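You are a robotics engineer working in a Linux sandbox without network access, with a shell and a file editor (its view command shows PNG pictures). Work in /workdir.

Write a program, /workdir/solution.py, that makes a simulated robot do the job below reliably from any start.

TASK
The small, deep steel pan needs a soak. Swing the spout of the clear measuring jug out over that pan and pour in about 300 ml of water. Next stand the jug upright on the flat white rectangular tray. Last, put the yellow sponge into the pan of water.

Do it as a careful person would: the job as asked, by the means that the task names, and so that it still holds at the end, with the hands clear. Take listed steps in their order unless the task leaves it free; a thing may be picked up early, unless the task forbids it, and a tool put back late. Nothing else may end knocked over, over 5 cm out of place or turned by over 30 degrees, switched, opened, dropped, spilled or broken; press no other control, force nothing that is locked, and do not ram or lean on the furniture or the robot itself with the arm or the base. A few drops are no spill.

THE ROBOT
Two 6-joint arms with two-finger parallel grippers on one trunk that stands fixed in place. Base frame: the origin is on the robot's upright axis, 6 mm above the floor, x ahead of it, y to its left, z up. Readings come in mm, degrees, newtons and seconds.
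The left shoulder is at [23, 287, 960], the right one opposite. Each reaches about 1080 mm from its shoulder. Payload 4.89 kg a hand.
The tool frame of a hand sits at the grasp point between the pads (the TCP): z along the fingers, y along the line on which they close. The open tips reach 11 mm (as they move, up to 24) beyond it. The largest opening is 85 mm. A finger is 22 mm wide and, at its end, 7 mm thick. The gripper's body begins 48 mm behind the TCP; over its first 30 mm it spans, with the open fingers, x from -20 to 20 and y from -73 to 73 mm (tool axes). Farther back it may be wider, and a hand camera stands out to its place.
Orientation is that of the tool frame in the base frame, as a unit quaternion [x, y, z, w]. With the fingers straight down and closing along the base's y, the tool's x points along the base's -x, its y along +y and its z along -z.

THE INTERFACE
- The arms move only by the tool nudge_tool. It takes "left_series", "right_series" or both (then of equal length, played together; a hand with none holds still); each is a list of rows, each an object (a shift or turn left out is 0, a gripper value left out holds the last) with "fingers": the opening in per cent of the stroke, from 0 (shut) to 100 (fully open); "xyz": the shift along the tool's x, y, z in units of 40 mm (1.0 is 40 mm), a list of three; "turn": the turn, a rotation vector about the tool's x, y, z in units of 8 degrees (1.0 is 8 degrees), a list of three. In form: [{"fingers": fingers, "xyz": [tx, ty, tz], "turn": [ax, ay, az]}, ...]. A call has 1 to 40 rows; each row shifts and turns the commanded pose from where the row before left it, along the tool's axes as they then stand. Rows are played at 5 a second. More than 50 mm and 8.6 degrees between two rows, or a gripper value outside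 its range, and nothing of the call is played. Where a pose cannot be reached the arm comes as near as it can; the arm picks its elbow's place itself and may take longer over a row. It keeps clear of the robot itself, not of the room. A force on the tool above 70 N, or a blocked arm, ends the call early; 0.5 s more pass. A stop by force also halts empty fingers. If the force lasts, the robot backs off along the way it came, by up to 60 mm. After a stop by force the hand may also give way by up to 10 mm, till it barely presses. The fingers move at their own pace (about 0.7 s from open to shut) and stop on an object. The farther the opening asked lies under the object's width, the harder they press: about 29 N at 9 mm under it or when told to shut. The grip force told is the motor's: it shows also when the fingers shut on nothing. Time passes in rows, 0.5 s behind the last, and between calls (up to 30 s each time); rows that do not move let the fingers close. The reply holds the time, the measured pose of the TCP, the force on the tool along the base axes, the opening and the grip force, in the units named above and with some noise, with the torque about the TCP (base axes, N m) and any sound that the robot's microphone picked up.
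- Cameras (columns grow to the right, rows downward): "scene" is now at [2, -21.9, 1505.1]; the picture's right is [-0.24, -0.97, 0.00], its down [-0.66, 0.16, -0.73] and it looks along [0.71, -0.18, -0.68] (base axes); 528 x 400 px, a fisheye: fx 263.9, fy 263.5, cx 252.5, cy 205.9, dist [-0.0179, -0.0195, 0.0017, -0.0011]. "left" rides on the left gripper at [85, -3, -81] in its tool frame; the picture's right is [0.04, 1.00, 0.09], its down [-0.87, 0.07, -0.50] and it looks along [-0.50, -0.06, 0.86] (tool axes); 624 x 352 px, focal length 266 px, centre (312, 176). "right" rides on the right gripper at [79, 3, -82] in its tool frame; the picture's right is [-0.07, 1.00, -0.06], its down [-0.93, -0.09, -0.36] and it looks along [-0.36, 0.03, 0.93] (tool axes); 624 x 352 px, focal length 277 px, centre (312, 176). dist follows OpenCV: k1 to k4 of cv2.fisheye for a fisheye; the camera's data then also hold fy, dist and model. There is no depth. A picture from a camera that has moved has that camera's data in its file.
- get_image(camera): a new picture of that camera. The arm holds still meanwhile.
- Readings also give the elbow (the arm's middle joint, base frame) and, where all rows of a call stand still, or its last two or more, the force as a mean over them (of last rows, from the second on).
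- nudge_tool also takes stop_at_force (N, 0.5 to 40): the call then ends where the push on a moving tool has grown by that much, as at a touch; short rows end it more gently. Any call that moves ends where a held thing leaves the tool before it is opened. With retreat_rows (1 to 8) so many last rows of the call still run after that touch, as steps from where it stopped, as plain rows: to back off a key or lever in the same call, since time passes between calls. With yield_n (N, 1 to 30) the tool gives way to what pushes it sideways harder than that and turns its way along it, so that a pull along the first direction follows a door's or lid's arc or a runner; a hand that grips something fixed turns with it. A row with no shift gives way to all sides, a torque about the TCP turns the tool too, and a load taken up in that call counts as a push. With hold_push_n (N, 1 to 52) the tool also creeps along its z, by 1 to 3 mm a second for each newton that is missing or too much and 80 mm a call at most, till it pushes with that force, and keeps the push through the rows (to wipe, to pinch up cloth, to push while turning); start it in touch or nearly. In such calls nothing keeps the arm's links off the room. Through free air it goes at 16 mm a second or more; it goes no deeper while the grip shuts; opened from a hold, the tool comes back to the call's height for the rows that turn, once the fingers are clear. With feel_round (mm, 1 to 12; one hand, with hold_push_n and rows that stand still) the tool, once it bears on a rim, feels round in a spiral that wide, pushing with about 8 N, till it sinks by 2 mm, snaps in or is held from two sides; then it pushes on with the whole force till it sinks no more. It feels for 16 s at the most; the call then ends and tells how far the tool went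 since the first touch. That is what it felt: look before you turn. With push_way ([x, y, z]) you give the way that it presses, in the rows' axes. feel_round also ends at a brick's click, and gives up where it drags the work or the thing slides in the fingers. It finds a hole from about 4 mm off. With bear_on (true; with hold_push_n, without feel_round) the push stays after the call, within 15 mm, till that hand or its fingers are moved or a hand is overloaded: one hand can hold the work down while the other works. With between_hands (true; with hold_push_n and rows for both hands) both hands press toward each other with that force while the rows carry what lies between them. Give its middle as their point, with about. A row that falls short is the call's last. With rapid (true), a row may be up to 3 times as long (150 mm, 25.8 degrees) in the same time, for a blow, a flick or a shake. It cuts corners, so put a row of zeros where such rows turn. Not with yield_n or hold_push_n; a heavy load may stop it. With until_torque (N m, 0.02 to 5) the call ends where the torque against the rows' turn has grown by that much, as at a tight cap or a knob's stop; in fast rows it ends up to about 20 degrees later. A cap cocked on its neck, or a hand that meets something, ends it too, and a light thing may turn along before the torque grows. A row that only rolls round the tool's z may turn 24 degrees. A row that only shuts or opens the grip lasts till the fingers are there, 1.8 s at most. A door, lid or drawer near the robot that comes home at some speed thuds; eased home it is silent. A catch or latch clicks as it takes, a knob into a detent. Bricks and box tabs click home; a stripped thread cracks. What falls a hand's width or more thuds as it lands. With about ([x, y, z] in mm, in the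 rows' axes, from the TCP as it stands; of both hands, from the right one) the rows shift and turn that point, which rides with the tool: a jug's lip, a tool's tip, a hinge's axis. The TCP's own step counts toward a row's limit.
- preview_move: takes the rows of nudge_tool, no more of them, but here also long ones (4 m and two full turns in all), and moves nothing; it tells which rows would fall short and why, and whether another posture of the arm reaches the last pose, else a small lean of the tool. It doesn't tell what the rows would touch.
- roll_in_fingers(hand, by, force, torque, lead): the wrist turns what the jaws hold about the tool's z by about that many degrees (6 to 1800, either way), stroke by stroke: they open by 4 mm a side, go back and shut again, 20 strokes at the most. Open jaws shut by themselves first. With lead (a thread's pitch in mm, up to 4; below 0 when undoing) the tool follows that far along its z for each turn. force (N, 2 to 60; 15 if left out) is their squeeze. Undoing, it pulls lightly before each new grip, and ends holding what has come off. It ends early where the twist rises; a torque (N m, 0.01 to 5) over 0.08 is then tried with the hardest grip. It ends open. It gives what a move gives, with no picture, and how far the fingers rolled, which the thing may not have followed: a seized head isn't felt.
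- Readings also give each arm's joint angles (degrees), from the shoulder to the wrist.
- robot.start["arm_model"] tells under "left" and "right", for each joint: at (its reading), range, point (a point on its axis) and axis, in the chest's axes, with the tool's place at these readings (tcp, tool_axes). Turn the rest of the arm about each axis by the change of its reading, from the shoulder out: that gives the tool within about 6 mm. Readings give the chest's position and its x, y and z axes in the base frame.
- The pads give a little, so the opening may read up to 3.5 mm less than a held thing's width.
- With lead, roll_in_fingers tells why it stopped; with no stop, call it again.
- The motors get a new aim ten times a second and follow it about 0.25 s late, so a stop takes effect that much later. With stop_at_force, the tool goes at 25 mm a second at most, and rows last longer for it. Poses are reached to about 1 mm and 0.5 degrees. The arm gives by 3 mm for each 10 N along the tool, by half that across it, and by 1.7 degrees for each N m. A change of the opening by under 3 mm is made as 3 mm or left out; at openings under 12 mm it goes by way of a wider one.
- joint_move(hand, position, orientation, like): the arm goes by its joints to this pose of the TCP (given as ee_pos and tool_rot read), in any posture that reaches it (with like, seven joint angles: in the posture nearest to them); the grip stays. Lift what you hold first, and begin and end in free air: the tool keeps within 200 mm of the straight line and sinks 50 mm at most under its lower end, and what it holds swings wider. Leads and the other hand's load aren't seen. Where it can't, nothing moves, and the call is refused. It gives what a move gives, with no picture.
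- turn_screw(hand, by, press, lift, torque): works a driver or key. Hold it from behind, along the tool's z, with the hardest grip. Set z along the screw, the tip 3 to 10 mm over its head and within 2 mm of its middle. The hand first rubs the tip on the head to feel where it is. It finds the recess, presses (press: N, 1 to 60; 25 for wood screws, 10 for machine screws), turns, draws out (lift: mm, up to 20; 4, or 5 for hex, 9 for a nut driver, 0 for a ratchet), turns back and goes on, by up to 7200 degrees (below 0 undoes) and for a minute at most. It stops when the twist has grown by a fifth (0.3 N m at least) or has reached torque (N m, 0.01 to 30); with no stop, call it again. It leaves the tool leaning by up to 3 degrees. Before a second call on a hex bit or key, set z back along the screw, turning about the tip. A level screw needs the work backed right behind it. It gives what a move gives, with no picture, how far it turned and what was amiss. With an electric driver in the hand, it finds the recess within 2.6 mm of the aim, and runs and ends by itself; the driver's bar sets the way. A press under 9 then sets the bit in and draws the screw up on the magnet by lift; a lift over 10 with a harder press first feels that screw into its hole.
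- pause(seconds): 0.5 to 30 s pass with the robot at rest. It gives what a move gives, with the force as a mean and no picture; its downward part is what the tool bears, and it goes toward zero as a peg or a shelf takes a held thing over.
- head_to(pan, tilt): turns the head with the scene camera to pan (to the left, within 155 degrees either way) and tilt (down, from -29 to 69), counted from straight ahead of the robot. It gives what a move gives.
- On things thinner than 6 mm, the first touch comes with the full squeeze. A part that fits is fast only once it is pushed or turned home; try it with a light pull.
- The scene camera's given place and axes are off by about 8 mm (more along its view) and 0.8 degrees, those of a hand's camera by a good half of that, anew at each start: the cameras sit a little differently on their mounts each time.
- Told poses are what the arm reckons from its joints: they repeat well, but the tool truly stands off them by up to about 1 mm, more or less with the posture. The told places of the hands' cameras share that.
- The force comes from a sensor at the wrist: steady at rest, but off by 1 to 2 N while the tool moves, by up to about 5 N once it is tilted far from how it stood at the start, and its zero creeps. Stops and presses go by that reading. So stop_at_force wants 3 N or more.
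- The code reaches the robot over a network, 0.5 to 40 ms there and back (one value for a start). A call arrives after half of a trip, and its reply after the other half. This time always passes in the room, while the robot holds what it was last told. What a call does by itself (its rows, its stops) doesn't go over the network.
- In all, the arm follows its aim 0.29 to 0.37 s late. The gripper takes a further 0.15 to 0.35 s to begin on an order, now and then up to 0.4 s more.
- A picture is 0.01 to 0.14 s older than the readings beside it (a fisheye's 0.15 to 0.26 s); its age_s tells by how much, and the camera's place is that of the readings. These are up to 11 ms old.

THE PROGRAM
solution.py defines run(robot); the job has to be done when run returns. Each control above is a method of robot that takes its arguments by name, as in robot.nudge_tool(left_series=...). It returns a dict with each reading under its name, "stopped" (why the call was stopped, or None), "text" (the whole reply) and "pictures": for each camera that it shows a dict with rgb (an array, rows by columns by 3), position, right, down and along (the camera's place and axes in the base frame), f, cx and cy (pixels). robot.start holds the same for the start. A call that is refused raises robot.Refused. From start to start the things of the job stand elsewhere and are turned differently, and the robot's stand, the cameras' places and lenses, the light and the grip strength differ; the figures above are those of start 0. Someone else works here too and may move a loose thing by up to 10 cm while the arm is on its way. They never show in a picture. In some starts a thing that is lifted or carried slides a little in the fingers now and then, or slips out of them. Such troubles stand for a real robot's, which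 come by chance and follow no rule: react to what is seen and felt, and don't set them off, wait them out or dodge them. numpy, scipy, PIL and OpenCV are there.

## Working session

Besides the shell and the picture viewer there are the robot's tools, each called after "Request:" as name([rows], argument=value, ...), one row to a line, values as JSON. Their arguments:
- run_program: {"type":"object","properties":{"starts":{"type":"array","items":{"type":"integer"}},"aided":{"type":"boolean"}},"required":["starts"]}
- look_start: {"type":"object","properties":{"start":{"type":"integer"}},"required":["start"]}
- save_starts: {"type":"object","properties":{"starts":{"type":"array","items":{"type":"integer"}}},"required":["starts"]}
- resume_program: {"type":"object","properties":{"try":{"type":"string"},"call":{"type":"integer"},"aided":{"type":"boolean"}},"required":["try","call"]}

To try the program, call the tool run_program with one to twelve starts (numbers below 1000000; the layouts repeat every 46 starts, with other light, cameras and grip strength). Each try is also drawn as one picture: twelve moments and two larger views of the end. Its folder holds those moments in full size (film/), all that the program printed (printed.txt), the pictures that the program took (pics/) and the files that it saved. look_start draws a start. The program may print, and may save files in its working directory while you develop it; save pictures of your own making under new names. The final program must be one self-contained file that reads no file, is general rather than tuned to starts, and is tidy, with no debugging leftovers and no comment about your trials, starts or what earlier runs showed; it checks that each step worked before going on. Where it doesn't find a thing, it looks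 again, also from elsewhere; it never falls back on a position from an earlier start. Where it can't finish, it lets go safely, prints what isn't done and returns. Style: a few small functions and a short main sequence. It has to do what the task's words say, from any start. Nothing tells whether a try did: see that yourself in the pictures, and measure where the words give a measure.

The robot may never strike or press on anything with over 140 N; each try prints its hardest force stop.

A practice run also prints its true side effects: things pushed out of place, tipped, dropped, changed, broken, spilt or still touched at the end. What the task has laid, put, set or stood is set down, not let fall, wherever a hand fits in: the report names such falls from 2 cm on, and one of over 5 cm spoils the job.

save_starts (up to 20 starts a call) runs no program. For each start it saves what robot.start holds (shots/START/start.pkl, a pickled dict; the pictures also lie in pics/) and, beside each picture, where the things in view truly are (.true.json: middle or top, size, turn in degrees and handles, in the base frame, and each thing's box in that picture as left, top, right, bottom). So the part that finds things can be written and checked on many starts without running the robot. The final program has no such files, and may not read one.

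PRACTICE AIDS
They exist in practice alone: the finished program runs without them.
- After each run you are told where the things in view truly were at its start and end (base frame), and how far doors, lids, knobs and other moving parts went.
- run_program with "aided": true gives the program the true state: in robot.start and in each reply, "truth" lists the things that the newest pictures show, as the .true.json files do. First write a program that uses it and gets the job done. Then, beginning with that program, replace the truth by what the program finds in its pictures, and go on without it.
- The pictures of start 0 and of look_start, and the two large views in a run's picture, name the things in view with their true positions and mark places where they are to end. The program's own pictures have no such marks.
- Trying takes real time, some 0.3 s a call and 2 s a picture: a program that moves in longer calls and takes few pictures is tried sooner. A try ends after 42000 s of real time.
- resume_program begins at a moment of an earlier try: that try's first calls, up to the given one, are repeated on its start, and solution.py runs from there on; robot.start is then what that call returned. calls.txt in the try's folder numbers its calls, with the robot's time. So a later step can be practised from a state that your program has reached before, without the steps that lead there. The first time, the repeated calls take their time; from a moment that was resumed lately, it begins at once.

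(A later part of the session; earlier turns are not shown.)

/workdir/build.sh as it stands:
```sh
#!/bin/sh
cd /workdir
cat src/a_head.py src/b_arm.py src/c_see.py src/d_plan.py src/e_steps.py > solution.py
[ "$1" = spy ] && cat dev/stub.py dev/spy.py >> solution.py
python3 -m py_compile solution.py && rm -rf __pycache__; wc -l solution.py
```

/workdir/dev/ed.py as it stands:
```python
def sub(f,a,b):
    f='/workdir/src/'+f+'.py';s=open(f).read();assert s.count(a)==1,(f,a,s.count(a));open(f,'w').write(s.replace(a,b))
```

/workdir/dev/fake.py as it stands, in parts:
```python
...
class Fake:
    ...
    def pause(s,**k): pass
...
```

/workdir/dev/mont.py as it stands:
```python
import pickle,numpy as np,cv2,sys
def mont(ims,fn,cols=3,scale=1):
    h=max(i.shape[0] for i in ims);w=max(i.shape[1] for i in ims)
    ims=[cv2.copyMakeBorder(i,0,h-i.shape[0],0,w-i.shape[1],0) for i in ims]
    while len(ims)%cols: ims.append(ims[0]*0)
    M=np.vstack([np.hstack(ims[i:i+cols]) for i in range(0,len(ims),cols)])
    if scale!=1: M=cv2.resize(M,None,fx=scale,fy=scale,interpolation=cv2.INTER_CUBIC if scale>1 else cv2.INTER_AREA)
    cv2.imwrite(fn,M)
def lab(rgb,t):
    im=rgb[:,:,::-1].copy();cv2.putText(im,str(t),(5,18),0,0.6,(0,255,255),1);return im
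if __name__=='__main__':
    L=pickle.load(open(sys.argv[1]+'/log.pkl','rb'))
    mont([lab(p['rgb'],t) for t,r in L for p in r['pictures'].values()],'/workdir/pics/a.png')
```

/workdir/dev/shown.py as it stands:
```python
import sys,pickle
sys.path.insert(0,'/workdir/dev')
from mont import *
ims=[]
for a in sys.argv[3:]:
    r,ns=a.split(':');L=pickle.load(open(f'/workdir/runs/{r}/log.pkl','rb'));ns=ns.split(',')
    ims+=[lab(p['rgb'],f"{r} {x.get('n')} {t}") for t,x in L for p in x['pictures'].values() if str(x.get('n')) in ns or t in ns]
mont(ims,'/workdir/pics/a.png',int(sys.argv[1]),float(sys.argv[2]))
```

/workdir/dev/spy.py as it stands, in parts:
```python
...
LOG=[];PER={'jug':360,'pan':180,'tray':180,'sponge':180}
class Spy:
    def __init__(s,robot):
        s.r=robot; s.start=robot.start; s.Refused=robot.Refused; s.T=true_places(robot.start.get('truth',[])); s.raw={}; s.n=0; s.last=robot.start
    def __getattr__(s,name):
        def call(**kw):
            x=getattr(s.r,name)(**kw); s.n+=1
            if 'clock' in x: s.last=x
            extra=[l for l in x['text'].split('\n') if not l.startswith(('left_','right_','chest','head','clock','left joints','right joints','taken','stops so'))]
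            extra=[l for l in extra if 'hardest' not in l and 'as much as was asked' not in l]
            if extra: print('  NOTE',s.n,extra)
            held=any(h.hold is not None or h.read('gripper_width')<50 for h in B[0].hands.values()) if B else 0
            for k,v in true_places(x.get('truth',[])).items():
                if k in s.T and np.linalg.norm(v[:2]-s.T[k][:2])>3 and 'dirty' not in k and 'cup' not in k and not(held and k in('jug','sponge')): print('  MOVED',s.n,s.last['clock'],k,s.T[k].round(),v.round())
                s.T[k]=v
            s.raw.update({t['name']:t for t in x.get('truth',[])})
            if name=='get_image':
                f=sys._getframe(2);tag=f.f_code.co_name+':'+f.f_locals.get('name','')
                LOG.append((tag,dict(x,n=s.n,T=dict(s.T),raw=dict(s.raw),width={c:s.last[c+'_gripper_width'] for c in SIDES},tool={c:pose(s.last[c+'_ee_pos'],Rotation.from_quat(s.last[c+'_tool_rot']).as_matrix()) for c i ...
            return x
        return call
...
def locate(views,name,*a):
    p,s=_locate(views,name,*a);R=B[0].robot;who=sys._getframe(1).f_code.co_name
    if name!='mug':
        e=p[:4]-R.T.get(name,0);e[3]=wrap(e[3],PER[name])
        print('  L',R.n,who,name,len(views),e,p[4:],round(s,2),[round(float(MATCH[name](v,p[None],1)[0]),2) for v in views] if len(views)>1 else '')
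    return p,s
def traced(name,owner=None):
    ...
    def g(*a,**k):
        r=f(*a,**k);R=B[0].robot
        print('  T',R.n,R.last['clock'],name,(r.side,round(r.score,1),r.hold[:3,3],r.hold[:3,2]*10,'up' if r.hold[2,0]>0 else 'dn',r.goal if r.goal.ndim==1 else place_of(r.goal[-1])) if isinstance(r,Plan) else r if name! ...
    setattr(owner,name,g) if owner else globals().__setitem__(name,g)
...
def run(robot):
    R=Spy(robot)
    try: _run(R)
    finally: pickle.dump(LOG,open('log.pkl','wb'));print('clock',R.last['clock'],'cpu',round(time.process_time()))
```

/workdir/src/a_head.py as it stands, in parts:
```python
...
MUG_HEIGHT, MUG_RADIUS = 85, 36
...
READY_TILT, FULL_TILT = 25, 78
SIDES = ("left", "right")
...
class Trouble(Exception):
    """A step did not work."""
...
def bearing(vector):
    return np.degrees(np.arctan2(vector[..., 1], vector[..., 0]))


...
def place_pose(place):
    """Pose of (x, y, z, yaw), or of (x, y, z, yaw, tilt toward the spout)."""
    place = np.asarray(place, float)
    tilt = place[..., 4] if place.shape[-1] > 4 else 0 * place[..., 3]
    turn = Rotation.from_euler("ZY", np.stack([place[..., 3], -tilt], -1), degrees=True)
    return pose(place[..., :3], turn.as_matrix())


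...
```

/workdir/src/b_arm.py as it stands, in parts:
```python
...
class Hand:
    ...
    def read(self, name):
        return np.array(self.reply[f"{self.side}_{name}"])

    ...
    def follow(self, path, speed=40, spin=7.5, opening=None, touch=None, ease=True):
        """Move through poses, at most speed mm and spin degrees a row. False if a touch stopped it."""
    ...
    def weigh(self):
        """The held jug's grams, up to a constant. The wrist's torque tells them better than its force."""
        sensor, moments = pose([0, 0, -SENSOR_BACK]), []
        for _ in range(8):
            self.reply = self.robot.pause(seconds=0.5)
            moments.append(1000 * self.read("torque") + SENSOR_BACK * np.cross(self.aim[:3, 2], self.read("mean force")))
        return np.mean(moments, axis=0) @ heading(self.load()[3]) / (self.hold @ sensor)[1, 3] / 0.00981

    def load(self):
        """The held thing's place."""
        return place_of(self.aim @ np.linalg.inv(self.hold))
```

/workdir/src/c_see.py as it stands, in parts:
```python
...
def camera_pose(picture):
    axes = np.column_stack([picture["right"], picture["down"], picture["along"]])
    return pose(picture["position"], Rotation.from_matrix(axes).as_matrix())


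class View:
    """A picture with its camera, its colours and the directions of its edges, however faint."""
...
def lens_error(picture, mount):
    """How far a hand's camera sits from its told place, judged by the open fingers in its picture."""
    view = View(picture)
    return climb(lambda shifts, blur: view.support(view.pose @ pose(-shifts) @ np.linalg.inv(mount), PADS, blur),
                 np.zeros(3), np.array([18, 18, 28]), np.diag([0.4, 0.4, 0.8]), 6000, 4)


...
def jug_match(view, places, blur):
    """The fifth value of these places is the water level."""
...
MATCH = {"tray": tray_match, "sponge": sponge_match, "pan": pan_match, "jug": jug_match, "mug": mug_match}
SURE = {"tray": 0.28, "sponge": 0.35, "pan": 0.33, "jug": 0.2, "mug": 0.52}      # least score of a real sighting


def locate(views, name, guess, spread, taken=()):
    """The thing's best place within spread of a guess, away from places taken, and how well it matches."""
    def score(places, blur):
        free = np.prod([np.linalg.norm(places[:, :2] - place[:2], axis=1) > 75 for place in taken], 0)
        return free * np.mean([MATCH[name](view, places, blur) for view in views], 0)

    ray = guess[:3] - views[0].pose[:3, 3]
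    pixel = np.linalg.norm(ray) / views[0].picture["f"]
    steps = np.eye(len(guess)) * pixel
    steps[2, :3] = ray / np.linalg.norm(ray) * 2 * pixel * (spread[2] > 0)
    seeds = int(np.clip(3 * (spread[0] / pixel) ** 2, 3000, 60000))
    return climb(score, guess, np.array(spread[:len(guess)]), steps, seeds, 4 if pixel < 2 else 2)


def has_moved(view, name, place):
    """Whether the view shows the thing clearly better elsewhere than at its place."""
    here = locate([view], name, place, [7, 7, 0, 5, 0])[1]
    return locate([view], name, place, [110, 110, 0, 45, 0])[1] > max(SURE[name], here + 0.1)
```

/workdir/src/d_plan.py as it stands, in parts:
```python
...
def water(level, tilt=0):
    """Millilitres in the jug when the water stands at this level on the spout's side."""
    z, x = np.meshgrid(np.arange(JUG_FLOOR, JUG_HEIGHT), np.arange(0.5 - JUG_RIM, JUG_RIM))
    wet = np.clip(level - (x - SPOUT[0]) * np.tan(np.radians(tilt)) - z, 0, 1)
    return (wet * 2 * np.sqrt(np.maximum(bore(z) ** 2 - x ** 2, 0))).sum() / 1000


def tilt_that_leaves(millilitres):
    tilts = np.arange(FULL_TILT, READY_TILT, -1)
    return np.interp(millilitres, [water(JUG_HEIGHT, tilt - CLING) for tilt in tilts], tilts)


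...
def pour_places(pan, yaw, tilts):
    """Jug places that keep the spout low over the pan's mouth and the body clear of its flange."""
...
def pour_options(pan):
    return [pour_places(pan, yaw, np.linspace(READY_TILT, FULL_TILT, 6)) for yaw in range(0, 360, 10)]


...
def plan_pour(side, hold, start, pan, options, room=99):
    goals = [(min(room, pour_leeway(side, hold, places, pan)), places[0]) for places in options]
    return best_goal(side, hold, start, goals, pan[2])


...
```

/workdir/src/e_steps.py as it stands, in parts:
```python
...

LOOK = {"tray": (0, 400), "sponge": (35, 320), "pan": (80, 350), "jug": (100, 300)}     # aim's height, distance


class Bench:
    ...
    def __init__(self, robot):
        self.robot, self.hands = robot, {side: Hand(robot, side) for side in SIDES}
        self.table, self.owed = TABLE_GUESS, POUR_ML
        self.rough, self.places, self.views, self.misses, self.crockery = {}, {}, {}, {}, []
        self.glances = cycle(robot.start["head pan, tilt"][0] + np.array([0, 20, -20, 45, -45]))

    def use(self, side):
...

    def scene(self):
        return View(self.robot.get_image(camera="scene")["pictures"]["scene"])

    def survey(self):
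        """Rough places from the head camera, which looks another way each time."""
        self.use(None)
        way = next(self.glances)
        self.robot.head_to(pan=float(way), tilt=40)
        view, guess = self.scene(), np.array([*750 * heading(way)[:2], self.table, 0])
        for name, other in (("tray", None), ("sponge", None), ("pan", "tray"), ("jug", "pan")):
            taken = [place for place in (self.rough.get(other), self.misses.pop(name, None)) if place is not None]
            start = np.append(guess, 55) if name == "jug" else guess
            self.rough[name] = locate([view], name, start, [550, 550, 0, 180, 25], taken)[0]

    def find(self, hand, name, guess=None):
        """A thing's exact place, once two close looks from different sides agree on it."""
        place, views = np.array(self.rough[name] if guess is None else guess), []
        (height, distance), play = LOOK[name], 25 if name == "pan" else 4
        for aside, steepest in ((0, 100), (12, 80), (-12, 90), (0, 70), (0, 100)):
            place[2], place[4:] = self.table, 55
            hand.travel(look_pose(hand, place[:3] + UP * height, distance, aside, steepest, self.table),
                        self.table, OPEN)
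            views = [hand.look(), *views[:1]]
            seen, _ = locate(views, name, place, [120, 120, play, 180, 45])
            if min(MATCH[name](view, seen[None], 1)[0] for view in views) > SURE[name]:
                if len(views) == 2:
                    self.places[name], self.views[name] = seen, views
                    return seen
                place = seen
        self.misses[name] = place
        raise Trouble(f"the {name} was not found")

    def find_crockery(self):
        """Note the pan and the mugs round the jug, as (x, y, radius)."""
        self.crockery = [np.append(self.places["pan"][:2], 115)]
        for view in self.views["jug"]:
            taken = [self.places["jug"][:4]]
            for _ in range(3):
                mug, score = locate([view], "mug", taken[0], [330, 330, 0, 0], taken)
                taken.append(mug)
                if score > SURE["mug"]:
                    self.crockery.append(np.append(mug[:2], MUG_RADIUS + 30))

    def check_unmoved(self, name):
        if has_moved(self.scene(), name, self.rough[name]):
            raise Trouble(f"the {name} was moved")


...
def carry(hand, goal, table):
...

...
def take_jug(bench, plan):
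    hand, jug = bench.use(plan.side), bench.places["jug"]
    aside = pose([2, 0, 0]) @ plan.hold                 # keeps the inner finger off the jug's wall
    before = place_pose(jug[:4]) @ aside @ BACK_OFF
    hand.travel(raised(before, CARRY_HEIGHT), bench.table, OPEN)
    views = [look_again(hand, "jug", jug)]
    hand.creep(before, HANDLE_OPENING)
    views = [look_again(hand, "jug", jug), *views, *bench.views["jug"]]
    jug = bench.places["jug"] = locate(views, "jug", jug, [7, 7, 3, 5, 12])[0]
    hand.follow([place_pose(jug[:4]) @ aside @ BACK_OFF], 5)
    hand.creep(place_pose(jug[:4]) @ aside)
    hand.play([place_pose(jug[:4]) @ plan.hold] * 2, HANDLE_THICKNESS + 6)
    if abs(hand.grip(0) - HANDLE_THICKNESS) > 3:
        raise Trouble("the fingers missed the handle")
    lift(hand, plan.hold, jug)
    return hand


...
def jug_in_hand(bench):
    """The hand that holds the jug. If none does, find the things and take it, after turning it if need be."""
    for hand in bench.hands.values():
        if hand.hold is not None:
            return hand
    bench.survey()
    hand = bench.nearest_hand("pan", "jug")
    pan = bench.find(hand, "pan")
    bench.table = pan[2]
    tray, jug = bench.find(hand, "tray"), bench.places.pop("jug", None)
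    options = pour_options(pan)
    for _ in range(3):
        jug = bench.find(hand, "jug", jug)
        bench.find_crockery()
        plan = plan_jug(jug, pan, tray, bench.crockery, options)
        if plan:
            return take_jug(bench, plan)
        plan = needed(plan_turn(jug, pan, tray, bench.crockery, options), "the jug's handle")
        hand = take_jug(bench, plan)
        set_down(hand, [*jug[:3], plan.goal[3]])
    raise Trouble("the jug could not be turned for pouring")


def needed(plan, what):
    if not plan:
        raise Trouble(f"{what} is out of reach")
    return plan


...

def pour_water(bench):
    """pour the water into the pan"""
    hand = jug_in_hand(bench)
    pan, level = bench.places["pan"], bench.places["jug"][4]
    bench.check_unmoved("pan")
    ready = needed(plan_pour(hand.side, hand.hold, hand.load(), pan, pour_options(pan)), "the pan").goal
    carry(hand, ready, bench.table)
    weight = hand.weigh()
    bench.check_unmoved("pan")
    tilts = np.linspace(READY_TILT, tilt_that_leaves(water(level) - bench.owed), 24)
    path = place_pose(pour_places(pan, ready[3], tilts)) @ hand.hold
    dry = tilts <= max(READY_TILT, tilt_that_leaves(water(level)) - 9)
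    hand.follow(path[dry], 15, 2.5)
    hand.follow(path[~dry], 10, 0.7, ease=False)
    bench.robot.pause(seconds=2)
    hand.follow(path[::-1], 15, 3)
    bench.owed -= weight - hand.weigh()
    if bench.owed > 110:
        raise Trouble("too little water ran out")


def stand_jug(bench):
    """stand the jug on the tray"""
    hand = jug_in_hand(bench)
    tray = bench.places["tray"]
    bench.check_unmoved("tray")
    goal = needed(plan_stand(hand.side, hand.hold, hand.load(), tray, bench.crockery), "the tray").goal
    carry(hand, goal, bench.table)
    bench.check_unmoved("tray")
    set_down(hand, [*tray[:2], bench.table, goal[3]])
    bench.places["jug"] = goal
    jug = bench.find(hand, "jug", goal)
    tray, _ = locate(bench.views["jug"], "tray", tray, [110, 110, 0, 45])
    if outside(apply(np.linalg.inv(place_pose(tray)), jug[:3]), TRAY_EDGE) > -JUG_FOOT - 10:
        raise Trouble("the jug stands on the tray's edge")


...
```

```bash
cd /workdir; head -18 runs/016_start24/printed.txt | cut -c1-150; echo; head -42 runs/016_start41/printed.txt | cut -c1-150; grep -h -E "find jug|take_jug" runs/016_*/printed.txt | awk -F'] \\[' '{print $2}' | cut -d']' -f1 | tr '\n' ' '; grep -c Trouble runs/016_*/printed.txt; cd dev; python3 shown.py 2 1 016_start24:14,16,18,20
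```

```text
  L 4 survey tray 1 [-24.6 -11.    7.   -0.4] [] 0.81 
  L 4 survey sponge 1 [-26.8 -15.1   7.    0.4] [] 0.86 
  L 4 survey pan 1 [-29.4 -14.3   7.   -1.3] [] 0.6 
  L 4 survey jug 1 [-19.8  -5.8   7.   13.1] [51.] 0.29 
  L 6 find pan 1 [ 0.1 -2.1  1.1 -0.1] [] 0.69 
  L 8 find pan 2 [ 0.2 -2.2  1.5  0.3] [] 0.69 [0.7, 0.69]
  L 10 find tray 1 [ 0.3 -3.2  5.   0.3] [] 0.63 
  L 12 find tray 2 [ 0.6 -3.7  4.3  0.3] [] 0.66 [0.7, 0.63]
  L 14 find jug 1 [ 3.5 -1.2 -1.2  0.8] [11.9] 0.45 
  L 16 find jug 2 [ 3.2 -1.2  0.1  0.6] [12.2] 0.39 [0.32, 0.45]
  L 18 has_moved jug 1 [ 0.1 -3.3  0.1 -1.5] [12.2] 0.3 
  L 18 has_moved jug 1 [ 0.1 -3.3  0.1 -1.7] [12.2] 0.3 
  L 20 has_moved jug 1 [-0.2 -4.3  0.1 -3. ] [12.2] 0.15 
  L 20 has_moved jug 1 [  3.3   1.6   0.1 -12.3] [12.2] 0.16 
  L 20 take_jug jug 4 [ 2.  -2.   1.8  1.2] [15.] 0.3 [0.17, 0.3, 0.31, 0.43]
  T 24 59.9 grip (10.4, 25.7, 94)
  L 27 has_moved pan 1 [-29.2 -16.4   7.   -1.8] [] 0.62 
  L 27 has_moved pan 1 [-29.4 -16.3   7.   -1.9] [] 0.62 

  L 4 survey tray 1 [  0.2 -11.9   0.   -0.2] [] 0.84 
  L 4 survey sponge 1 [  4.  -14.5   0.   -1.2] [] 0.83 
  L 4 survey pan 1 [-474.3 -125.2    0.    11. ] [] 0.51 
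  L 4 survey jug 1 [  5.7 -13.8   0.   -0.9] [64.6] 0.38 
  L 6 find pan 1 [-431.3  -82.1  -25.    11.1] [] 0.39 
  L 8 find pan 2 [-427.8  -85.3  -25.    10.4] [] 0.35 [0.32, 0.37]
  L 10 find pan 2 [-426.7  -87.3  -18.8   10.6] [] 0.31 [0.31, 0.31]
  L 12 find pan 2 [-421.8  -93.6    6.9   10.9] [] 0.25 [0.17, 0.32]
  L 14 find pan 2 [-437.3 -113.2   19.2   10.5] [] 0.25 [0.25, 0.26]
Trouble: the pan was not found.
  L 17 survey tray 1 [ 1.  -9.3  0.   0.2] [] 0.82 
  L 17 survey sponge 1 [  4.8 -10.9   0.   -1.1] [] 0.84 
  L 17 survey pan 1 [14.7 -9.1  0.   1.1] [] 0.55 
  L 17 survey jug 1 [  7.4 -12.9   0.    0.4] [64.5] 0.37 
  L 19 find pan 1 [ 0.1 -0.4  0.9 -0.3] [] 0.81 
  L 21 find pan 2 [ 0.1 -0.3  0.7 -0.1] [] 0.81 [0.8, 0.81]
  L 23 find tray 1 [ 6.8 -1.8 -3.3  0.8] [] 0.69 
  L 25 find tray 2 [ 0.2 -0.9  4.7  0.6] [] 0.69 [0.72, 0.66]
  L 27 find jug 1 [ 0.6 -0.2  1.2  1.9] [65.9] 0.42 
  L 29 find jug 2 [ 0.4 -0.4 -0.5  0.6] [67.4] 0.4 [0.38, 0.42]
  L 31 has_moved jug 1 [ 2.9 -0.1 -0.5  1.3] [67.4] 0.17 
  L 31 has_moved jug 1 [ 2.9 -0.1 -0.5  1.3] [67.4] 0.17 
  L 33 has_moved jug 1 [ 1.8  0.4 -0.5 -3.1] [67.4] 0.25 
  L 33 has_moved jug 1 [ 1.8  0.4 -0.5 -3. ] [67.4] 0.25 
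  L 33 take_jug jug 4 [ 1.9 -0.4  0.4  1.5] [65.2] 0.3 [0.26, 0.16, 0.36, 0.41]
  T 37 84.2 grip (10.3, 26.6, 96)
  L 40 has_moved pan 1 [ 13.1 -15.7   0.    0.5] [] 0.54 
  L 40 has_moved pan 1 [ 13.5 -15.3   0.    0.7] [] 0.54 
  T 40 88.8 needed ('left', np.float64(4.5), array([96. , 10.2, 95.9]), array([ 0. , -7.9, -6.2]), 'dn', array([ 991.9,  330.3, 1040.8,  100. ,   25. 
  T 49 105.0 weigh 659.936702715961
  L 50 has_moved pan 1 [ 18.1 -11.9   0.   -1.5] [] 0.53 
  L 50 has_moved pan 1 [ 18.1 -11.9   0.   -1.4] [] 0.53 
  T 62 130.0 weigh 374.3959519490395
  L 63 has_moved tray 1 [  0.7 -10.8   0.    0.1] [] 0.82 
  L 63 has_moved tray 1 [  0.8 -10.7   0.    0.1] [] 0.82 
  T 63 130.0 needed ('left', np.float64(24.9), array([96. , 10.2, 95.9]), array([ 0. , -7.9, -6.2]), 'dn', array([ 640.2,  103.1, 1024.7,  105. ,    0
  L 65 has_moved tray 1 [ -0.5 -12.5   0.   -0.1] [] 0.72 
  L 65 has_moved tray 1 [ -0.5 -13.2   0.   -0.3] [] 0.72 
  T 69 145.7 grip (27.6, 0.1, 118)
  L 73 find jug 1 [ 0.8 -0.1 -0.8 -0.5] [30.3] 0.54 
  L 75 find jug 2 [ 1.2 -0.2  0.4 -0.1] [29.3] 0.46 [0.39, 0.54]
  L 75 stand_jug tray 2 [ 1.9 -1.2  4.7  0.4] [] 0.61 [0.57, 0.65]
69. 67.7 66. 19.1 34.3 61.1 62.3 61.5 19.5 24.3 58.3 57.8 56.9 24.7 22.9 59.6 60.9 60.4 24.9 25. 11.9 12.2 15. 10. 10. 59.7 59.5 59.3 61.6 60.1 58.8 24.6 24.1 59.3 59.5 59.3 59.8 59.2 58.9 17.1 21. 14.3 59.5 58.8 22. 22.4 65.9 67.4 65.2 30.3 29.3 66.8 66.6 65.4 67.4 67.1 65.9 28.9 30.1 56.8 56.5 54.8 17.6 18.5 63.3 63.6 61.3 27.3 25.9 runs/016_start0/printed.txt:0
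runs/016_start1/printed.txt:0
runs/016_start14/printed.txt:0
runs/016_start23/printed.txt:0
runs/016_start24/printed.txt:0
runs/016_start31/printed.txt:0
runs/016_start33/printed.txt:0
runs/016_start35/printed.txt:0
runs/016_start41/printed.txt:2
runs/016_start42/printed.txt:0
runs/016_start45/printed.txt:0
runs/016_start9/printed.txt:0
```

View /workdir/pics/a.png

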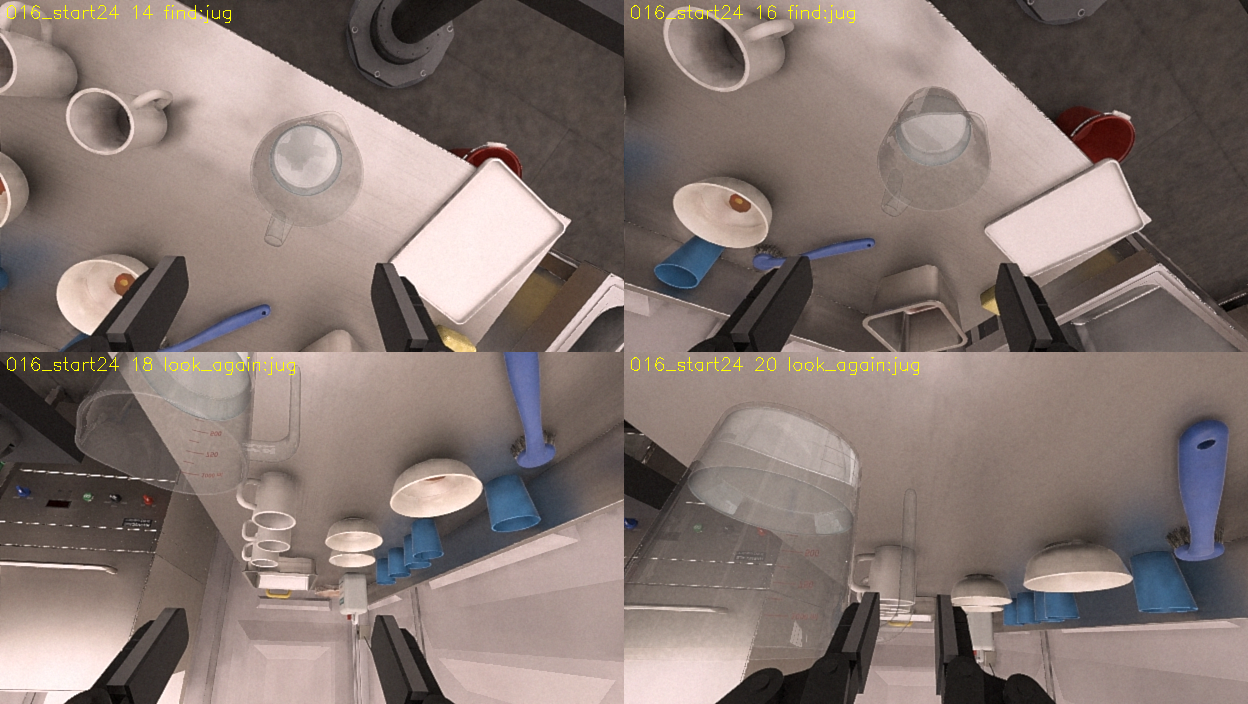

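```bash
cd /workdir; grep -h -i -E "pour|weigh|force|ml" runs/008_start{1,3,6,13,14}/printed.txt | cut -c1-220 | head -40; grep -h -E "AMOUNT" runs/009*/printed.txt; head -c 1500 runs/016_start1/calls.txt; grep -n pause runs/016_start1/calls.txt | head -3 | cut -c1-400
```

```text
pour left [ 938.  373. 1040.  100.   25.] dn
RESULT mass 627 end 66.4 poured 332 left 295
pour right [ 813.  181. 1029.   90.   25.] dn
RESULT mass 719 end 59.8 poured 203 left 515
pour left [ 788.  687. 1037.  320.   25.] dn
RESULT mass 599 end 68.4 poured 295 left 304
pour right [ 902. -421. 1044.   60.   25.] up
RESULT mass 698 end 61.3 poured 258 left 440
pour right [ 896.  139. 1041.  120.   25.] dn
RESULT mass 581 end 69.7 poured 302 left 278
  AMOUNT by level 293 by weight 276 from 492
  AMOUNT by level 307 by weight 298 from 494
  AMOUNT by level 318 by weight 256 from 495
1 3.5 s nudge_tool
2 6.8 s nudge_tool
3 7.9 s head_to
4 7.9 s get_image
5 17.2 s nudge_tool
6 17.2 s get_image
7 19.6 s nudge_tool
8 19.6 s get_image
9 23.2 s nudge_tool
10 23.2 s get_image
11 25.8 s nudge_tool
12 25.8 s get_image
13 29.6 s nudge_tool
14 29.6 s get_image
15 32.1 s nudge_tool
16 32.1 s get_image
17 39.0 s nudge_tool
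18 39.0 s get_image
19 47.0 s nudge_tool
20 47.0 s get_image
21 51.6 s nudge_tool
22 55.1 s nudge_tool
23 56.9 s nudge_tool
24 58.5 s nudge_tool
25 60.6 s nudge_tool
26 63.3 s nudge_tool
27 63.3 s get_image
28 70.2 s nudge_tool
29 71.2 s pause
30 72.2 s pause
31 73.2 s pause
32 74.2 s pause
33 75.2 s pause
34 76.2 s pause
35 77.2 s pause
36 78.2 s pause
37 78.2 s get_image
38 81.7 s nudge_tool
39 89.6 s nudge_tool
40 92.1 s pause
41 96.2 s nudge_tool
42 97.2 s pause
43 98.2 s pause
44 99.2 s pause
45 100.2 s pause
46 101.2 s pause
47 102.2 s pause
48 103.2 s pause
49 104.2 s pause
50 104.2 s get_image
51 108.7 s nudge_tool
52 108.7 s get_image
53 110.6 s nudge_tool
54 112.8 s nudge_tool
55 120.1 s nudge_tool
56 121.8 s nudge_tool
57 124.5 s nudge_tool
58 126.6 s nudge_tool
59 129.9 s nudge_tool
60 129.9 s get_image
61 133.2 s nudge_tool
62 133.2 s get_image
63 140.0 s nudge_tool
64 141.2 s head_to
65 141.2 s get_image
66 151.7 s nudge_tool
67 151.7 s get_image
68 154.2 s nudge_tool
69 154.2 s get_image
70 157.4 s nudge_tool
71 157.4 s get_image
72 160.1 s nudge_tool
73 160.1 s get_image
74 176.4 s nudge_tool
75 176.4 s get_image
76 179.9 s nudge_to29:29 71.2 s pause
30:30 72.2 s pause
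31:31 73.2 s pause
```

```bash
cd /workdir/dev; python3 shown.py 3 0.9 016_start41:4,17,78,91 016_start42:49 016_start45:27 016_start33:72 016_start31:49 016_start35:38
```

```text
(no output)
```

View /workdir/pics/a.png

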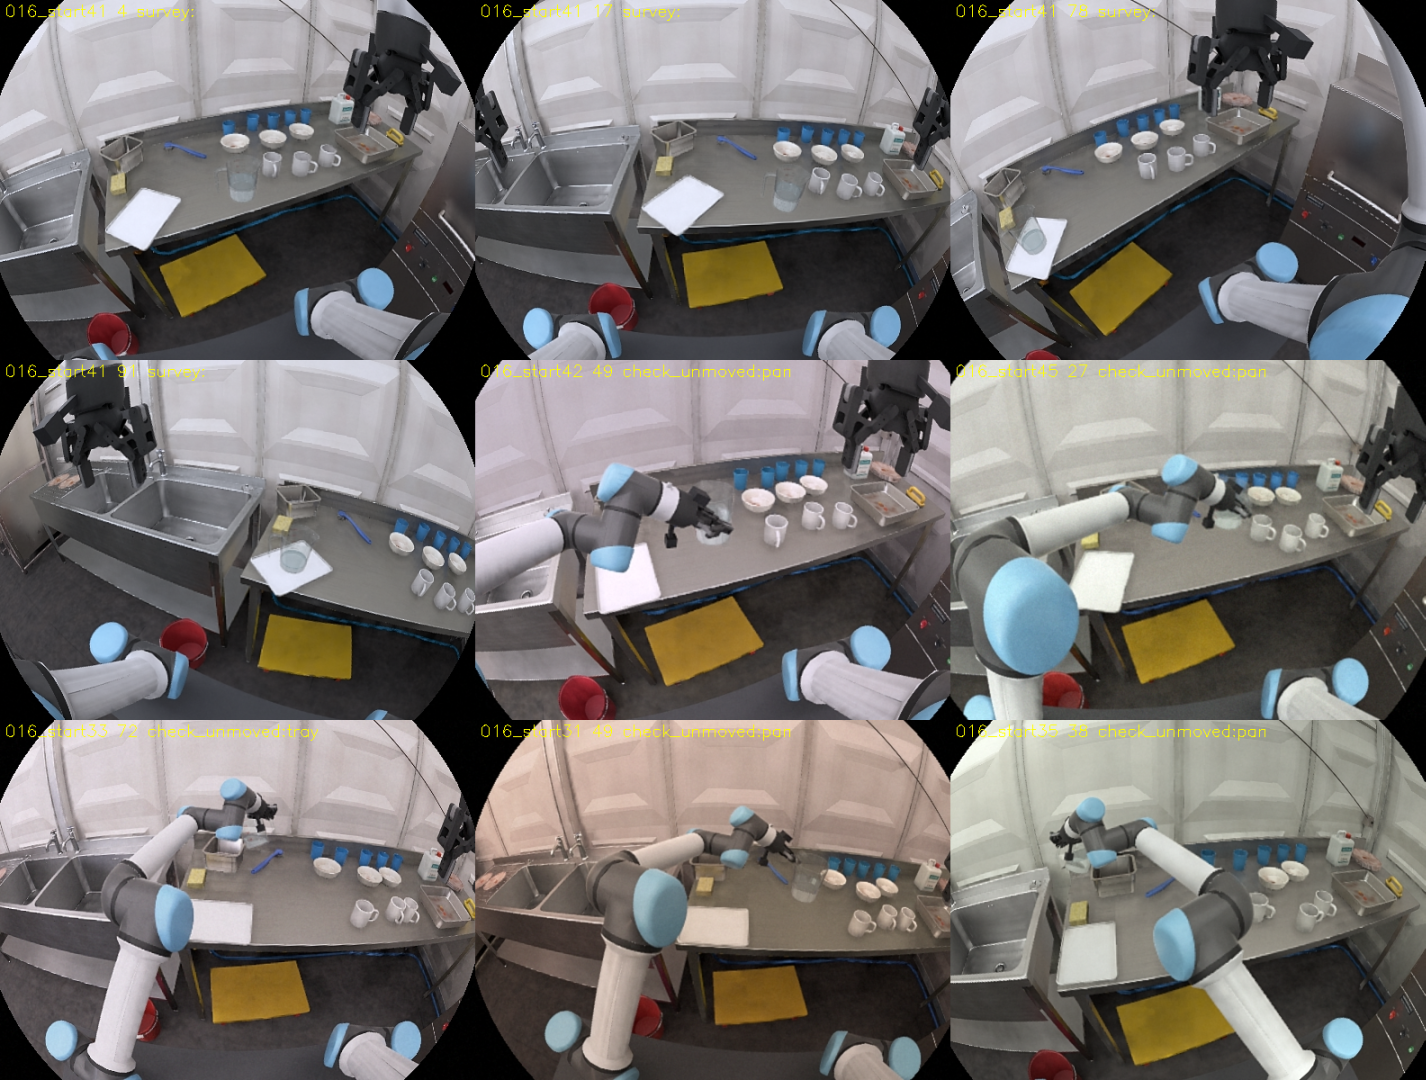

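```bash
cd /workdir/dev; python3 - <<'E'
from ed import sub
sub('c_see','''SURE = {"tray": 0.28, "sponge": 0.35, "pan": 0.33,''','''SURE = {"tray": 0.35, "sponge": 0.4, "pan": 0.43,''')
sub('c_see','''axis=1) > 75 for place in taken], 0)''','''axis=1) > apart for place in taken], 0)''')
sub('c_see','''def locate(views, name, guess, spread, taken=()):''','''def locate(views, name, guess, spread, taken=(), apart=150):''')
sub('c_see','''here + 0.1)''','''here + 0.15)''')
sub('e_steps','''[330, 330, 0, 0], taken)''','''[330, 330, 0, 0], taken, 2 * MUG_RADIUS)''')
sub('e_steps','''        self.glances = cycle(robot.start["head pan, tilt"][0] + np.array([0, 20, -20, 45, -45]))
''','''        self.facing, self.glances = robot.start["head pan, tilt"][0], cycle((20, -20, 45, -45))
''')
sub('e_steps','''which looks another way each time."""''','''which looks another way after each miss."""''')
sub('e_steps','''        way = next(self.glances)
''','''        way = self.facing + (next(self.glances) if self.misses else 0)
''')
sub('e_steps','''np.append(guess, 55) if''','''np.append(guess, self.level()) if''')
sub('e_steps','''[550, 550, 0, 180, 25]''','''[550, 550, 0, 180, LEVEL_PLAY]''')
sub('e_steps','''self.table, 55
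''','''self.table, self.level()
''')
sub('e_steps','''[120, 120, play, 180, 45]''','''[120, 120, play, 180, LEVEL_PLAY]''')
sub('e_steps','''    def scene(self):
''','''    def level(self):
        """Where the search for the water level starts: the jug holds more than is still to be poured."""
        return 30 + self.owed / 8

    def scene(self):
''')
sub('e_steps','''# aim's height, distance
''','''# aim's height, distance
LEVEL_PLAY, SCALE_PLAY = 25, 30                     # mm round the expected water level; grams of weighing error
''')
sub('e_steps','''locate(views, "jug", jug, [7, 7, 3, 5, 12])[0]''','''locate(views, "jug", np.append(jug[:4], bench.level()), [7, 7, 3, 5, LEVEL_PLAY])[0]''')
sub('e_steps','''    bench.table = pan[2]
''','''    bench.table, bench.facing = pan[2], bearing(pan)
''')
s=open('../src/e_steps.py').read();i=s.index('def pour_water');j=s.index('def stand_jug')
open('../src/e_steps.py','w').write(s[:i]+'''def pour_water(bench):
    """pour the water into the pan"""
    hand = jug_in_hand(bench)
    pan, content = bench.places["pan"], water(bench.places["jug"][4])
    bench.check_unmoved("pan")
    ready = needed(plan_pour(hand.side, hand.hold, hand.load(), pan, pour_options(pan)), "the pan").goal
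    carry(hand, ready, bench.table)
    weight = hand.weigh()
    for share in (0.65, 1, 1):
        bench.check_unmoved("pan")
        dose = share * bench.owed
        tip(hand, pan, content, dose)
        lost = weight - hand.weigh()
        content, weight = content - dose, weight - lost
        bench.owed -= np.clip(dose, lost - SCALE_PLAY, lost + SCALE_PLAY)
        if bench.owed < SCALE_PLAY:
            return
    raise Trouble("too little water ran out")


'''+s[j:])
sub('e_steps','''def needed(plan''','''def tip(hand, pan, content, dose):
    """Tip the jug, slowly once it starts to run, as far as it takes to lose the dose; then tip it back."""
    tilts = np.linspace(READY_TILT, tilt_that_leaves(content - dose), 24)
    path = place_pose(pour_places(pan, hand.load()[3], tilts)) @ hand.hold
    dry = tilts <= max(READY_TILT, tilt_that_leaves(content) - 9)
    hand.follow(path[dry], 15, 2.5)
    hand.follow(path[~dry], 10, 0.7, ease=False)
    hand.robot.pause(seconds=2)
    hand.follow(path[::-1], 15, 3)


def needed(plan''')
s=open('spy.py').read()
s=s.replace("""            if name=='get_image':""","""            if name=='pause': s.F=getattr(s,'F',[])[-7:]+[[x.get(c+'_mean force',[0,0,0])[2] for c in SIDES]]
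            if name=='get_image':""")
s=s.replace("else r if name!='grip'","else (round(r),(-np.mean(R.F,0)[SIDES.index(a[0].side)]/.00981).round()) if name=='weigh' else r if name!='grip'").replace("s.n=0; ","s.n=0; s.F=[]; ")
s=s.replace("""    finally: pickle.dump(LOG,open('log.pkl','wb'));print('clock',R.last['clock'],'cpu',round(time.process_time()))""","""    finally: pickle.dump(LOG,open('log.pkl','wb'));OUT.close()""")
s=s.replace("class Spy:","""OUT=open('spy.txt','w');_print=print
def print(*a):
    _print(*a,file=OUT)
    if not a[0].startswith(('  L','  T')): _print(*a)
class Spy:""")
open('spy.py','w').write(s)
E
cat > t23.py <<'E'
import sys,pickle,time,glob
for f in ('a_head','b_arm','c_see','../dev/stub','d_plan','e_steps'): exec(open(f'/workdir/src/{f}.py').read())
np.set_printoptions(suppress=True,precision=1,linewidth=200)
for r in sys.argv[1:]:
    L=pickle.load(open(r+'/log.pkl','rb'));V=[];fits={c:[] for c in SIDES};out=[]
    for t,x in L:
        (c,p),=x['pictures'].items()
        if c=='scene': continue
        if x['width'][c]>84 and len(fits[c])<3: fits[c].append(lens_error(p,np.linalg.inv(x['tool'][c])@camera_pose(p)))
        if t.endswith(':jug'):
            V.append(View(p,max(fits[c],key=lambda f:f[1])[0]))
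            if len(V)==2:
                g=np.append(x['T']['jug'],67.5);a=locate(V[::-1],'jug',g,[120,120,4,180,25])[0];out.append(a[4].round(1))
            if len(V)==4:
                b=locate(V[::-1],'jug',np.append(a[:4],67.5),[7,7,3,5,25])[0];P=np.tile(b,(51,1));P[:,4]=np.arange(42,93)
                s=np.mean([jug_match(v,P,1) for v in V],0);far=np.abs(P[:,4]-b[4])>7
                out.append((b[4].round(1),(1000*(s.max()-np.median(s))).round(),(1000*(s[far].max()-np.median(s))).round()));V=[]
    print(r[-12:],[np.array(o).tolist() for o in out[:-1]],flush=True)
E
python3 t23.py ../runs/016_*; cd ..; sh build.sh spy
```

```text
s/016_start0 [67.5, [66.0, 66.0, 16.0]]
s/016_start1 [62.2, [61.7, 61.0, 14.0]]
/016_start14 [57.7, [56.8, 52.0, 11.0]]
/016_start23 [60.7, [60.3, 60.0, 22.0]]
/016_start24 [53.2, [51.3, 53.0, 16.0]]
/016_start31 [59.1, [59.2, 65.0, 35.0], 60.7, [58.8, 42.0, 14.0]]
/016_start33 [59.3, [59.3, 62.0, 26.0], 59.3, [58.8, 47.0, 18.0]]
/016_start35 [59.3, [58.8, 57.0, 9.0]]
/016_start41 [67.6, [65.2, 60.0, 15.0]]
/016_start42 [66.6, [65.8, 56.0, 22.0], 66.9, [65.6, 43.0, 13.0]]
/016_start45 [57.1, [54.8, 45.0, 12.0]]
s/016_start9 [63.5, [61.3, 41.0, 9.0]]
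1067 solution.py
```

Request:
run_program(starts=[24,41,94,95,96,97,98,99,100,102,103,104], aided=true)

```text
start 24: the program ran to its end; ended at 272 s after 107 calls; force stops 0; side effects: none; picture: runs/017_start24/film.png
truly, at the start (base frame, mm): measuring jug middle [598.0, -246.0, 945.0], turned -4.0 degrees; sauce-stained small pan middle [961.0, -33.0, 923.0], turned 57.0 degrees; flat white tray middle [621.0, 93.0, 879.0], turned 72.0 degrees; yellow sponge middle [845.0, 142.0, 891.0]; dirty crew mug middle [612.0, -482.0, 915.0], turned 144.0 degrees
truly, at the end (base frame, mm): measuring jug middle [626.0, 105.0, 949.0], turned 113.0 degrees; sauce-stained small pan middle [961.0, -33.0, 923.0], turned 57.0 degrees; flat white tray middle [621.0, 93.0, 879.0], turned 72.0 degrees; yellow sponge middle [950.0, -28.0, 895.0]
  AMOUNT by level 286 by weight 300 from 369
Done.

start 41: the program ran to its end; ended at 256 s after 106 calls; force stops 0; side effects: none; picture: runs/017_start41/film.png
truly, at the start (base frame, mm): measuring jug middle [632.0, -271.0, 952.0], turned 81.0 degrees; sauce-stained small pan middle [1040.0, 184.0, 930.0], turned -51.0 degrees; flat white tray middle [640.0, 104.0, 886.0], turned 50.0 degrees; yellow sponge middle [857.0, 205.0, 898.0]
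truly, at the end (base frame, mm): measuring jug middle [642.0, 118.0, 956.0], turned 100.0 degrees; sauce-stained small pan middle [1039.0, 184.0, 930.0], turned -51.0 degrees; flat white tray middle [640.0, 104.0, 886.0], turned 50.0 degrees; yellow sponge middle [1053.0, 187.0, 902.0]
  AMOUNT by level 289 by weight 300 from 488
Done.

start 94: the program ran to its end; ended at 322 s after 127 calls; force stops 0; side effects: none; picture: runs/017_start94/film.png
truly, at the start (base frame, mm): measuring jug middle [665.0, -124.0, 962.0], turned -49.0 degrees; sauce-stained small pan middle [1012.0, 170.0, 939.0], turned -81.0 degrees; flat white tray middle [547.0, 211.0, 895.0], turned -18.0 degrees; yellow sponge middle [792.0, 279.0, 907.0]
truly, at the end (base frame, mm): measuring jug middle [548.0, 201.0, 966.0], turned -81.0 degrees; sauce-stained small pan middle [1012.0, 170.0, 939.0], turned -81.0 degrees; flat white tray middle [547.0, 211.0, 895.0], turned -18.0 degrees; yellow sponge middle [1004.0, 166.0, 911.0]
  AMOUNT by level 306 by weight 300 from 404
Done.

start 95: the program ran to its end; ended at 243 s after 105 calls; force stops 0; side effects: none; picture: runs/017_start95/film.png
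truly, at the start (base frame, mm): measuring jug middle [610.0, -334.0, 945.0], turned -4.0 degrees; sauce-stained small pan middle [835.0, 37.0, 922.0], turned 32.0 degrees; flat white tray middle [559.0, 104.0, 878.0], turned -90.0 degrees; yellow sponge middle [756.0, 205.0, 890.0]
truly, at the end (base frame, mm): measuring jug middle [562.0, 118.0, 949.0], turned 111.0 degrees; sauce-stained small pan middle [835.0, 37.0, 922.0], turned 32.0 degrees; flat white tray middle [559.0, 103.0, 878.0], turned -90.0 degrees; yellow sponge middle [833.0, 34.0, 894.0]
  AMOUNT by level 290 by weight 300 from 404
Done.

start 96: the program ran to its end; ended at 248 s after 105 calls; force stops 0; side effects: none; picture: runs/017_start96/film.png
truly, at the start (base frame, mm): measuring jug middle [601.0, -282.0, 960.0], turned -122.0 degrees; sauce-stained small pan middle [943.0, 46.0, 938.0], turned 101.0 degrees; flat white tray middle [562.0, 109.0, 894.0], turned -1.0 degrees; yellow sponge middle [788.0, 197.0, 905.0]
truly, at the end (base frame, mm): measuring jug middle [563.0, 97.0, 964.0], turned -108.0 degrees; sauce-stained small pan middle [943.0, 46.0, 938.0], turned 101.0 degrees; flat white tray middle [562.0, 109.0, 894.0], turned -1.0 degrees; yellow sponge middle [945.0, 50.0, 909.0]
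  AMOUNT by level 313 by weight 300 from 374
Done.

start 97: the program ran to its end; ended at 267 s after 106 calls; force stops 0; side effects: none; picture: runs/017_start97/film.png
truly, at the start (base frame, mm): measuring jug middle [704.0, -169.0, 947.0], turned 163.0 degrees; sauce-stained small pan middle [977.0, 114.0, 924.0], turned -155.0 degrees; flat white tray middle [565.0, 92.0, 880.0], turned -115.0 degrees; yellow sponge middle [797.0, 219.0, 892.0]
truly, at the end (base frame, mm): measuring jug middle [571.0, 80.0, 951.0], turned -110.0 degrees; sauce-stained small pan middle [977.0, 114.0, 924.0], turned -155.0 degrees; flat white tray middle [565.0, 92.0, 880.0], turned -115.0 degrees; yellow sponge middle [982.0, 116.0, 896.0]
  AMOUNT by level 319 by weight 300 from 372
Done.

start 98: the program ran to its end; ended at 246 s after 105 calls; force stops 0; side effects: none; picture: runs/017_start98/film.png
truly, at the start (base frame, mm): measuring jug middle [694.0, 190.0, 953.0], turned -22.0 degrees; sauce-stained small pan middle [687.0, 801.0, 930.0], turned -135.0 degrees; flat white tray middle [567.0, 432.0, 886.0], turned -68.0 degrees; yellow sponge middle [558.0, 682.0, 898.0]
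truly, at the end (base frame, mm): measuring jug middle [585.0, 433.0, 957.0], turned -52.0 degrees; sauce-stained small pan middle [687.0, 801.0, 930.0], turned -135.0 degrees; flat white tray middle [567.0, 432.0, 886.0], turned -68.0 degrees; yellow sponge middle [688.0, 805.0, 902.0]
  AMOUNT by level 307 by weight 300 from 454
Done.

start 99: the program ran to its end; ended at 249 s after 106 calls; force stops 0; side effects: none; picture: runs/017_start99/film.png
truly, at the start (base frame, mm): measuring jug middle [651.0, -220.0, 954.0], turned 55.0 degrees; sauce-stained small pan middle [948.0, 60.0, 931.0], turned 80.0 degrees; flat white tray middle [554.0, 93.0, 887.0], turned -116.0 degrees; yellow sponge middle [790.0, 186.0, 899.0]
truly, at the end (base frame, mm): measuring jug middle [550.0, 104.0, 958.0], turned 122.0 degrees; sauce-stained small pan middle [948.0, 60.0, 931.0], turned 80.0 degrees; flat white tray middle [554.0, 93.0, 887.0], turned -116.0 degrees; yellow sponge middle [941.0, 60.0, 903.0]
  AMOUNT by level 313 by weight 300 from 407
Done.

start 100: the program ran to its end; ended at 243 s after 105 calls; force stops 0; side effects: none; picture: runs/017_start100/film.png
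truly, at the start (base frame, mm): measuring jug middle [698.0, -185.0, 949.0], turned -89.0 degrees; sauce-stained small pan middle [900.0, 100.0, 927.0], turned -67.0 degrees; flat white tray middle [568.0, 117.0, 883.0], turned -104.0 degrees; yellow sponge middle [794.0, 275.0, 895.0]
truly, at the end (base frame, mm): measuring jug middle [577.0, 108.0, 953.0], turned -79.0 degrees; sauce-stained small pan middle [900.0, 100.0, 927.0], turned -67.0 degrees; flat white tray middle [568.0, 117.0, 883.0], turned -104.0 degrees; yellow sponge middle [900.0, 99.0, 899.0]
  AMOUNT by level 305 by weight 300 from 397
Done.

start 102: the program ran to its end; ended at 249 s after 106 calls; force stops 0; side effects: none; picture: runs/017_start102/film.png
truly, at the start (base frame, mm): measuring jug middle [592.0, -171.0, 946.0], turned 79.0 degrees; sauce-stained small pan middle [945.0, 49.0, 923.0], turned -116.0 degrees; flat white tray middle [583.0, 93.0, 879.0], turned 12.0 degrees; yellow sponge middle [788.0, 201.0, 891.0]
truly, at the end (base frame, mm): measuring jug middle [585.0, 107.0, 950.0], turned 106.0 degrees; sauce-stained small pan middle [945.0, 49.0, 923.0], turned -116.0 degrees; flat white tray middle [583.0, 93.0, 879.0], turned 12.0 degrees; yellow sponge middle [936.0, 53.0, 895.0]
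  AMOUNT by level 306 by weight 300 from 439
Done.

start 103: the program ran to its end; ended at 308 s after 126 calls; force stops 0; side effects: none; picture: runs/017_start103/film.png
truly, at the start (base frame, mm): measuring jug middle [546.0, -123.0, 951.0], turned -17.0 degrees; sauce-stained small pan middle [878.0, 7.0, 928.0], turned -88.0 degrees; flat white tray middle [566.0, 121.0, 884.0], turned -121.0 degrees; yellow sponge middle [804.0, 191.0, 896.0]
truly, at the end (base frame, mm): measuring jug middle [565.0, 135.0, 955.0], turned 107.0 degrees; sauce-stained small pan middle [878.0, 7.0, 928.0], turned -88.0 degrees; flat white tray middle [566.0, 121.0, 884.0], turned -121.0 degrees; yellow sponge middle [872.0, 10.0, 900.0]
  AMOUNT by level 301 by weight 300 from 490
Done.

start 104: the program ran to its end; ended at 253 s after 105 calls; force stops 0; side effects: none; picture: runs/017_start104/film.png
truly, at the start (base frame, mm): measuring jug middle [648.0, -240.0, 961.0], turned -11.0 degrees; sauce-stained small pan middle [973.0, 227.0, 938.0], turned 93.0 degrees; flat white tray middle [647.0, 127.0, 894.0], turned 176.0 degrees; yellow sponge middle [823.0, 251.0, 906.0]
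truly, at the end (base frame, mm): measuring jug middle [649.0, 137.0, 965.0], turned 107.0 degrees; sauce-stained small pan middle [973.0, 227.0, 938.0], turned 93.0 degrees; flat white tray middle [647.0, 127.0, 894.0], turned 176.0 degrees; yellow sponge middle [963.0, 231.0, 910.0]
  AMOUNT by level 313 by weight 300 from 375
Done.
```

```bash
cd /workdir; cat > dev/wt.py <<'E'
import sys,re,numpy as np
R=[]
for r in sys.argv[1:]:
    s=open(r+'/spy.txt').read()
    w=np.array([[float(a),float(b)] for a,b in re.findall(r'weigh \((-?\d+), np.float64\((-?[\d.]+)\)',s)])
    lv=re.findall(r'by level (-?\d+).*from (\d+)',s);g=re.findall(r'grip \(2\d\.\d, [\d.]+, (\d+)',s)
    if len(w)<3 or not lv: print(r,'?');continue
    d=-np.diff(w,axis=0);print(r[-12:],'level',lv[-1],'torque',d[:,0],d[:,0].sum(),'force',d[:,1],d[:,1].sum(),'release',g);R.append([int(lv[-1][0]),*d[:2,0],d[:,0].sum(),*d[:2,1],d[:,1].sum()])
print(np.mean(R,0).round(),np.std(R,0).round())
E
python3 dev/wt.py runs/017_*; cd dev; python3 - <<'E'
import pickle,glob
from mont import *
ims=[]
for r in sorted(glob.glob('../runs/017_*')):
    L=pickle.load(open(r+'/log.pkl','rb'));x=L[-1][1];p=list(x['pictures'].values())[0]
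    ims.append(lab(p['rgb'][:300,130:490].copy(),r[-8:]))
mont(ims,'/workdir/pics/a.png',4,1.1)
E
```

```text
017_start100 level ('305', '397') torque [189.  80.] 269.0 force [129. 163.] 292.0 release ['103']
017_start102 level ('306', '439') torque [156. 113.] 269.0 force [115.  95.] 210.0 release ['103']
017_start103 level ('301', '490') torque [200.  99.] 299.0 force [145. 142.] 287.0 release ['100', '105']
017_start104 level ('313', '375') torque [190.  90.] 280.0 force [161. 112.] 273.0 release ['104']
/017_start24 level ('286', '369') torque [200. 103.] 303.0 force [ 62. 111.] 173.0 release ['103']
/017_start41 level ('289', '488') torque [170. 105.] 275.0 force [155.  70.] 225.0 release ['126']
/017_start94 level ('306', '404') torque [194.  86.] 280.0 force [118. 136.] 254.0 release ['105', '108']
/017_start95 level ('290', '404') torque [207.  91.] 298.0 force [155.  79.] 234.0 release ['105']
/017_start96 level ('313', '374') torque [168. 104.] 272.0 force [166. 130.] 296.0 release ['104']
/017_start97 level ('319', '372') torque [199.  82.] 281.0 force [125. 120.] 245.0 release ['100']
/017_start98 level ('307', '454') torque [183. 105.] 288.0 force [158.  68.] 226.0 release ['102']
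/017_start99 level ('313', '407') torque [187.  93.] 280.0 force [225.  91.] 316.0 release ['105']
[304. 187.  96. 283. 143. 110. 253.] [10. 15. 10. 11. 37. 29. 40.]
```

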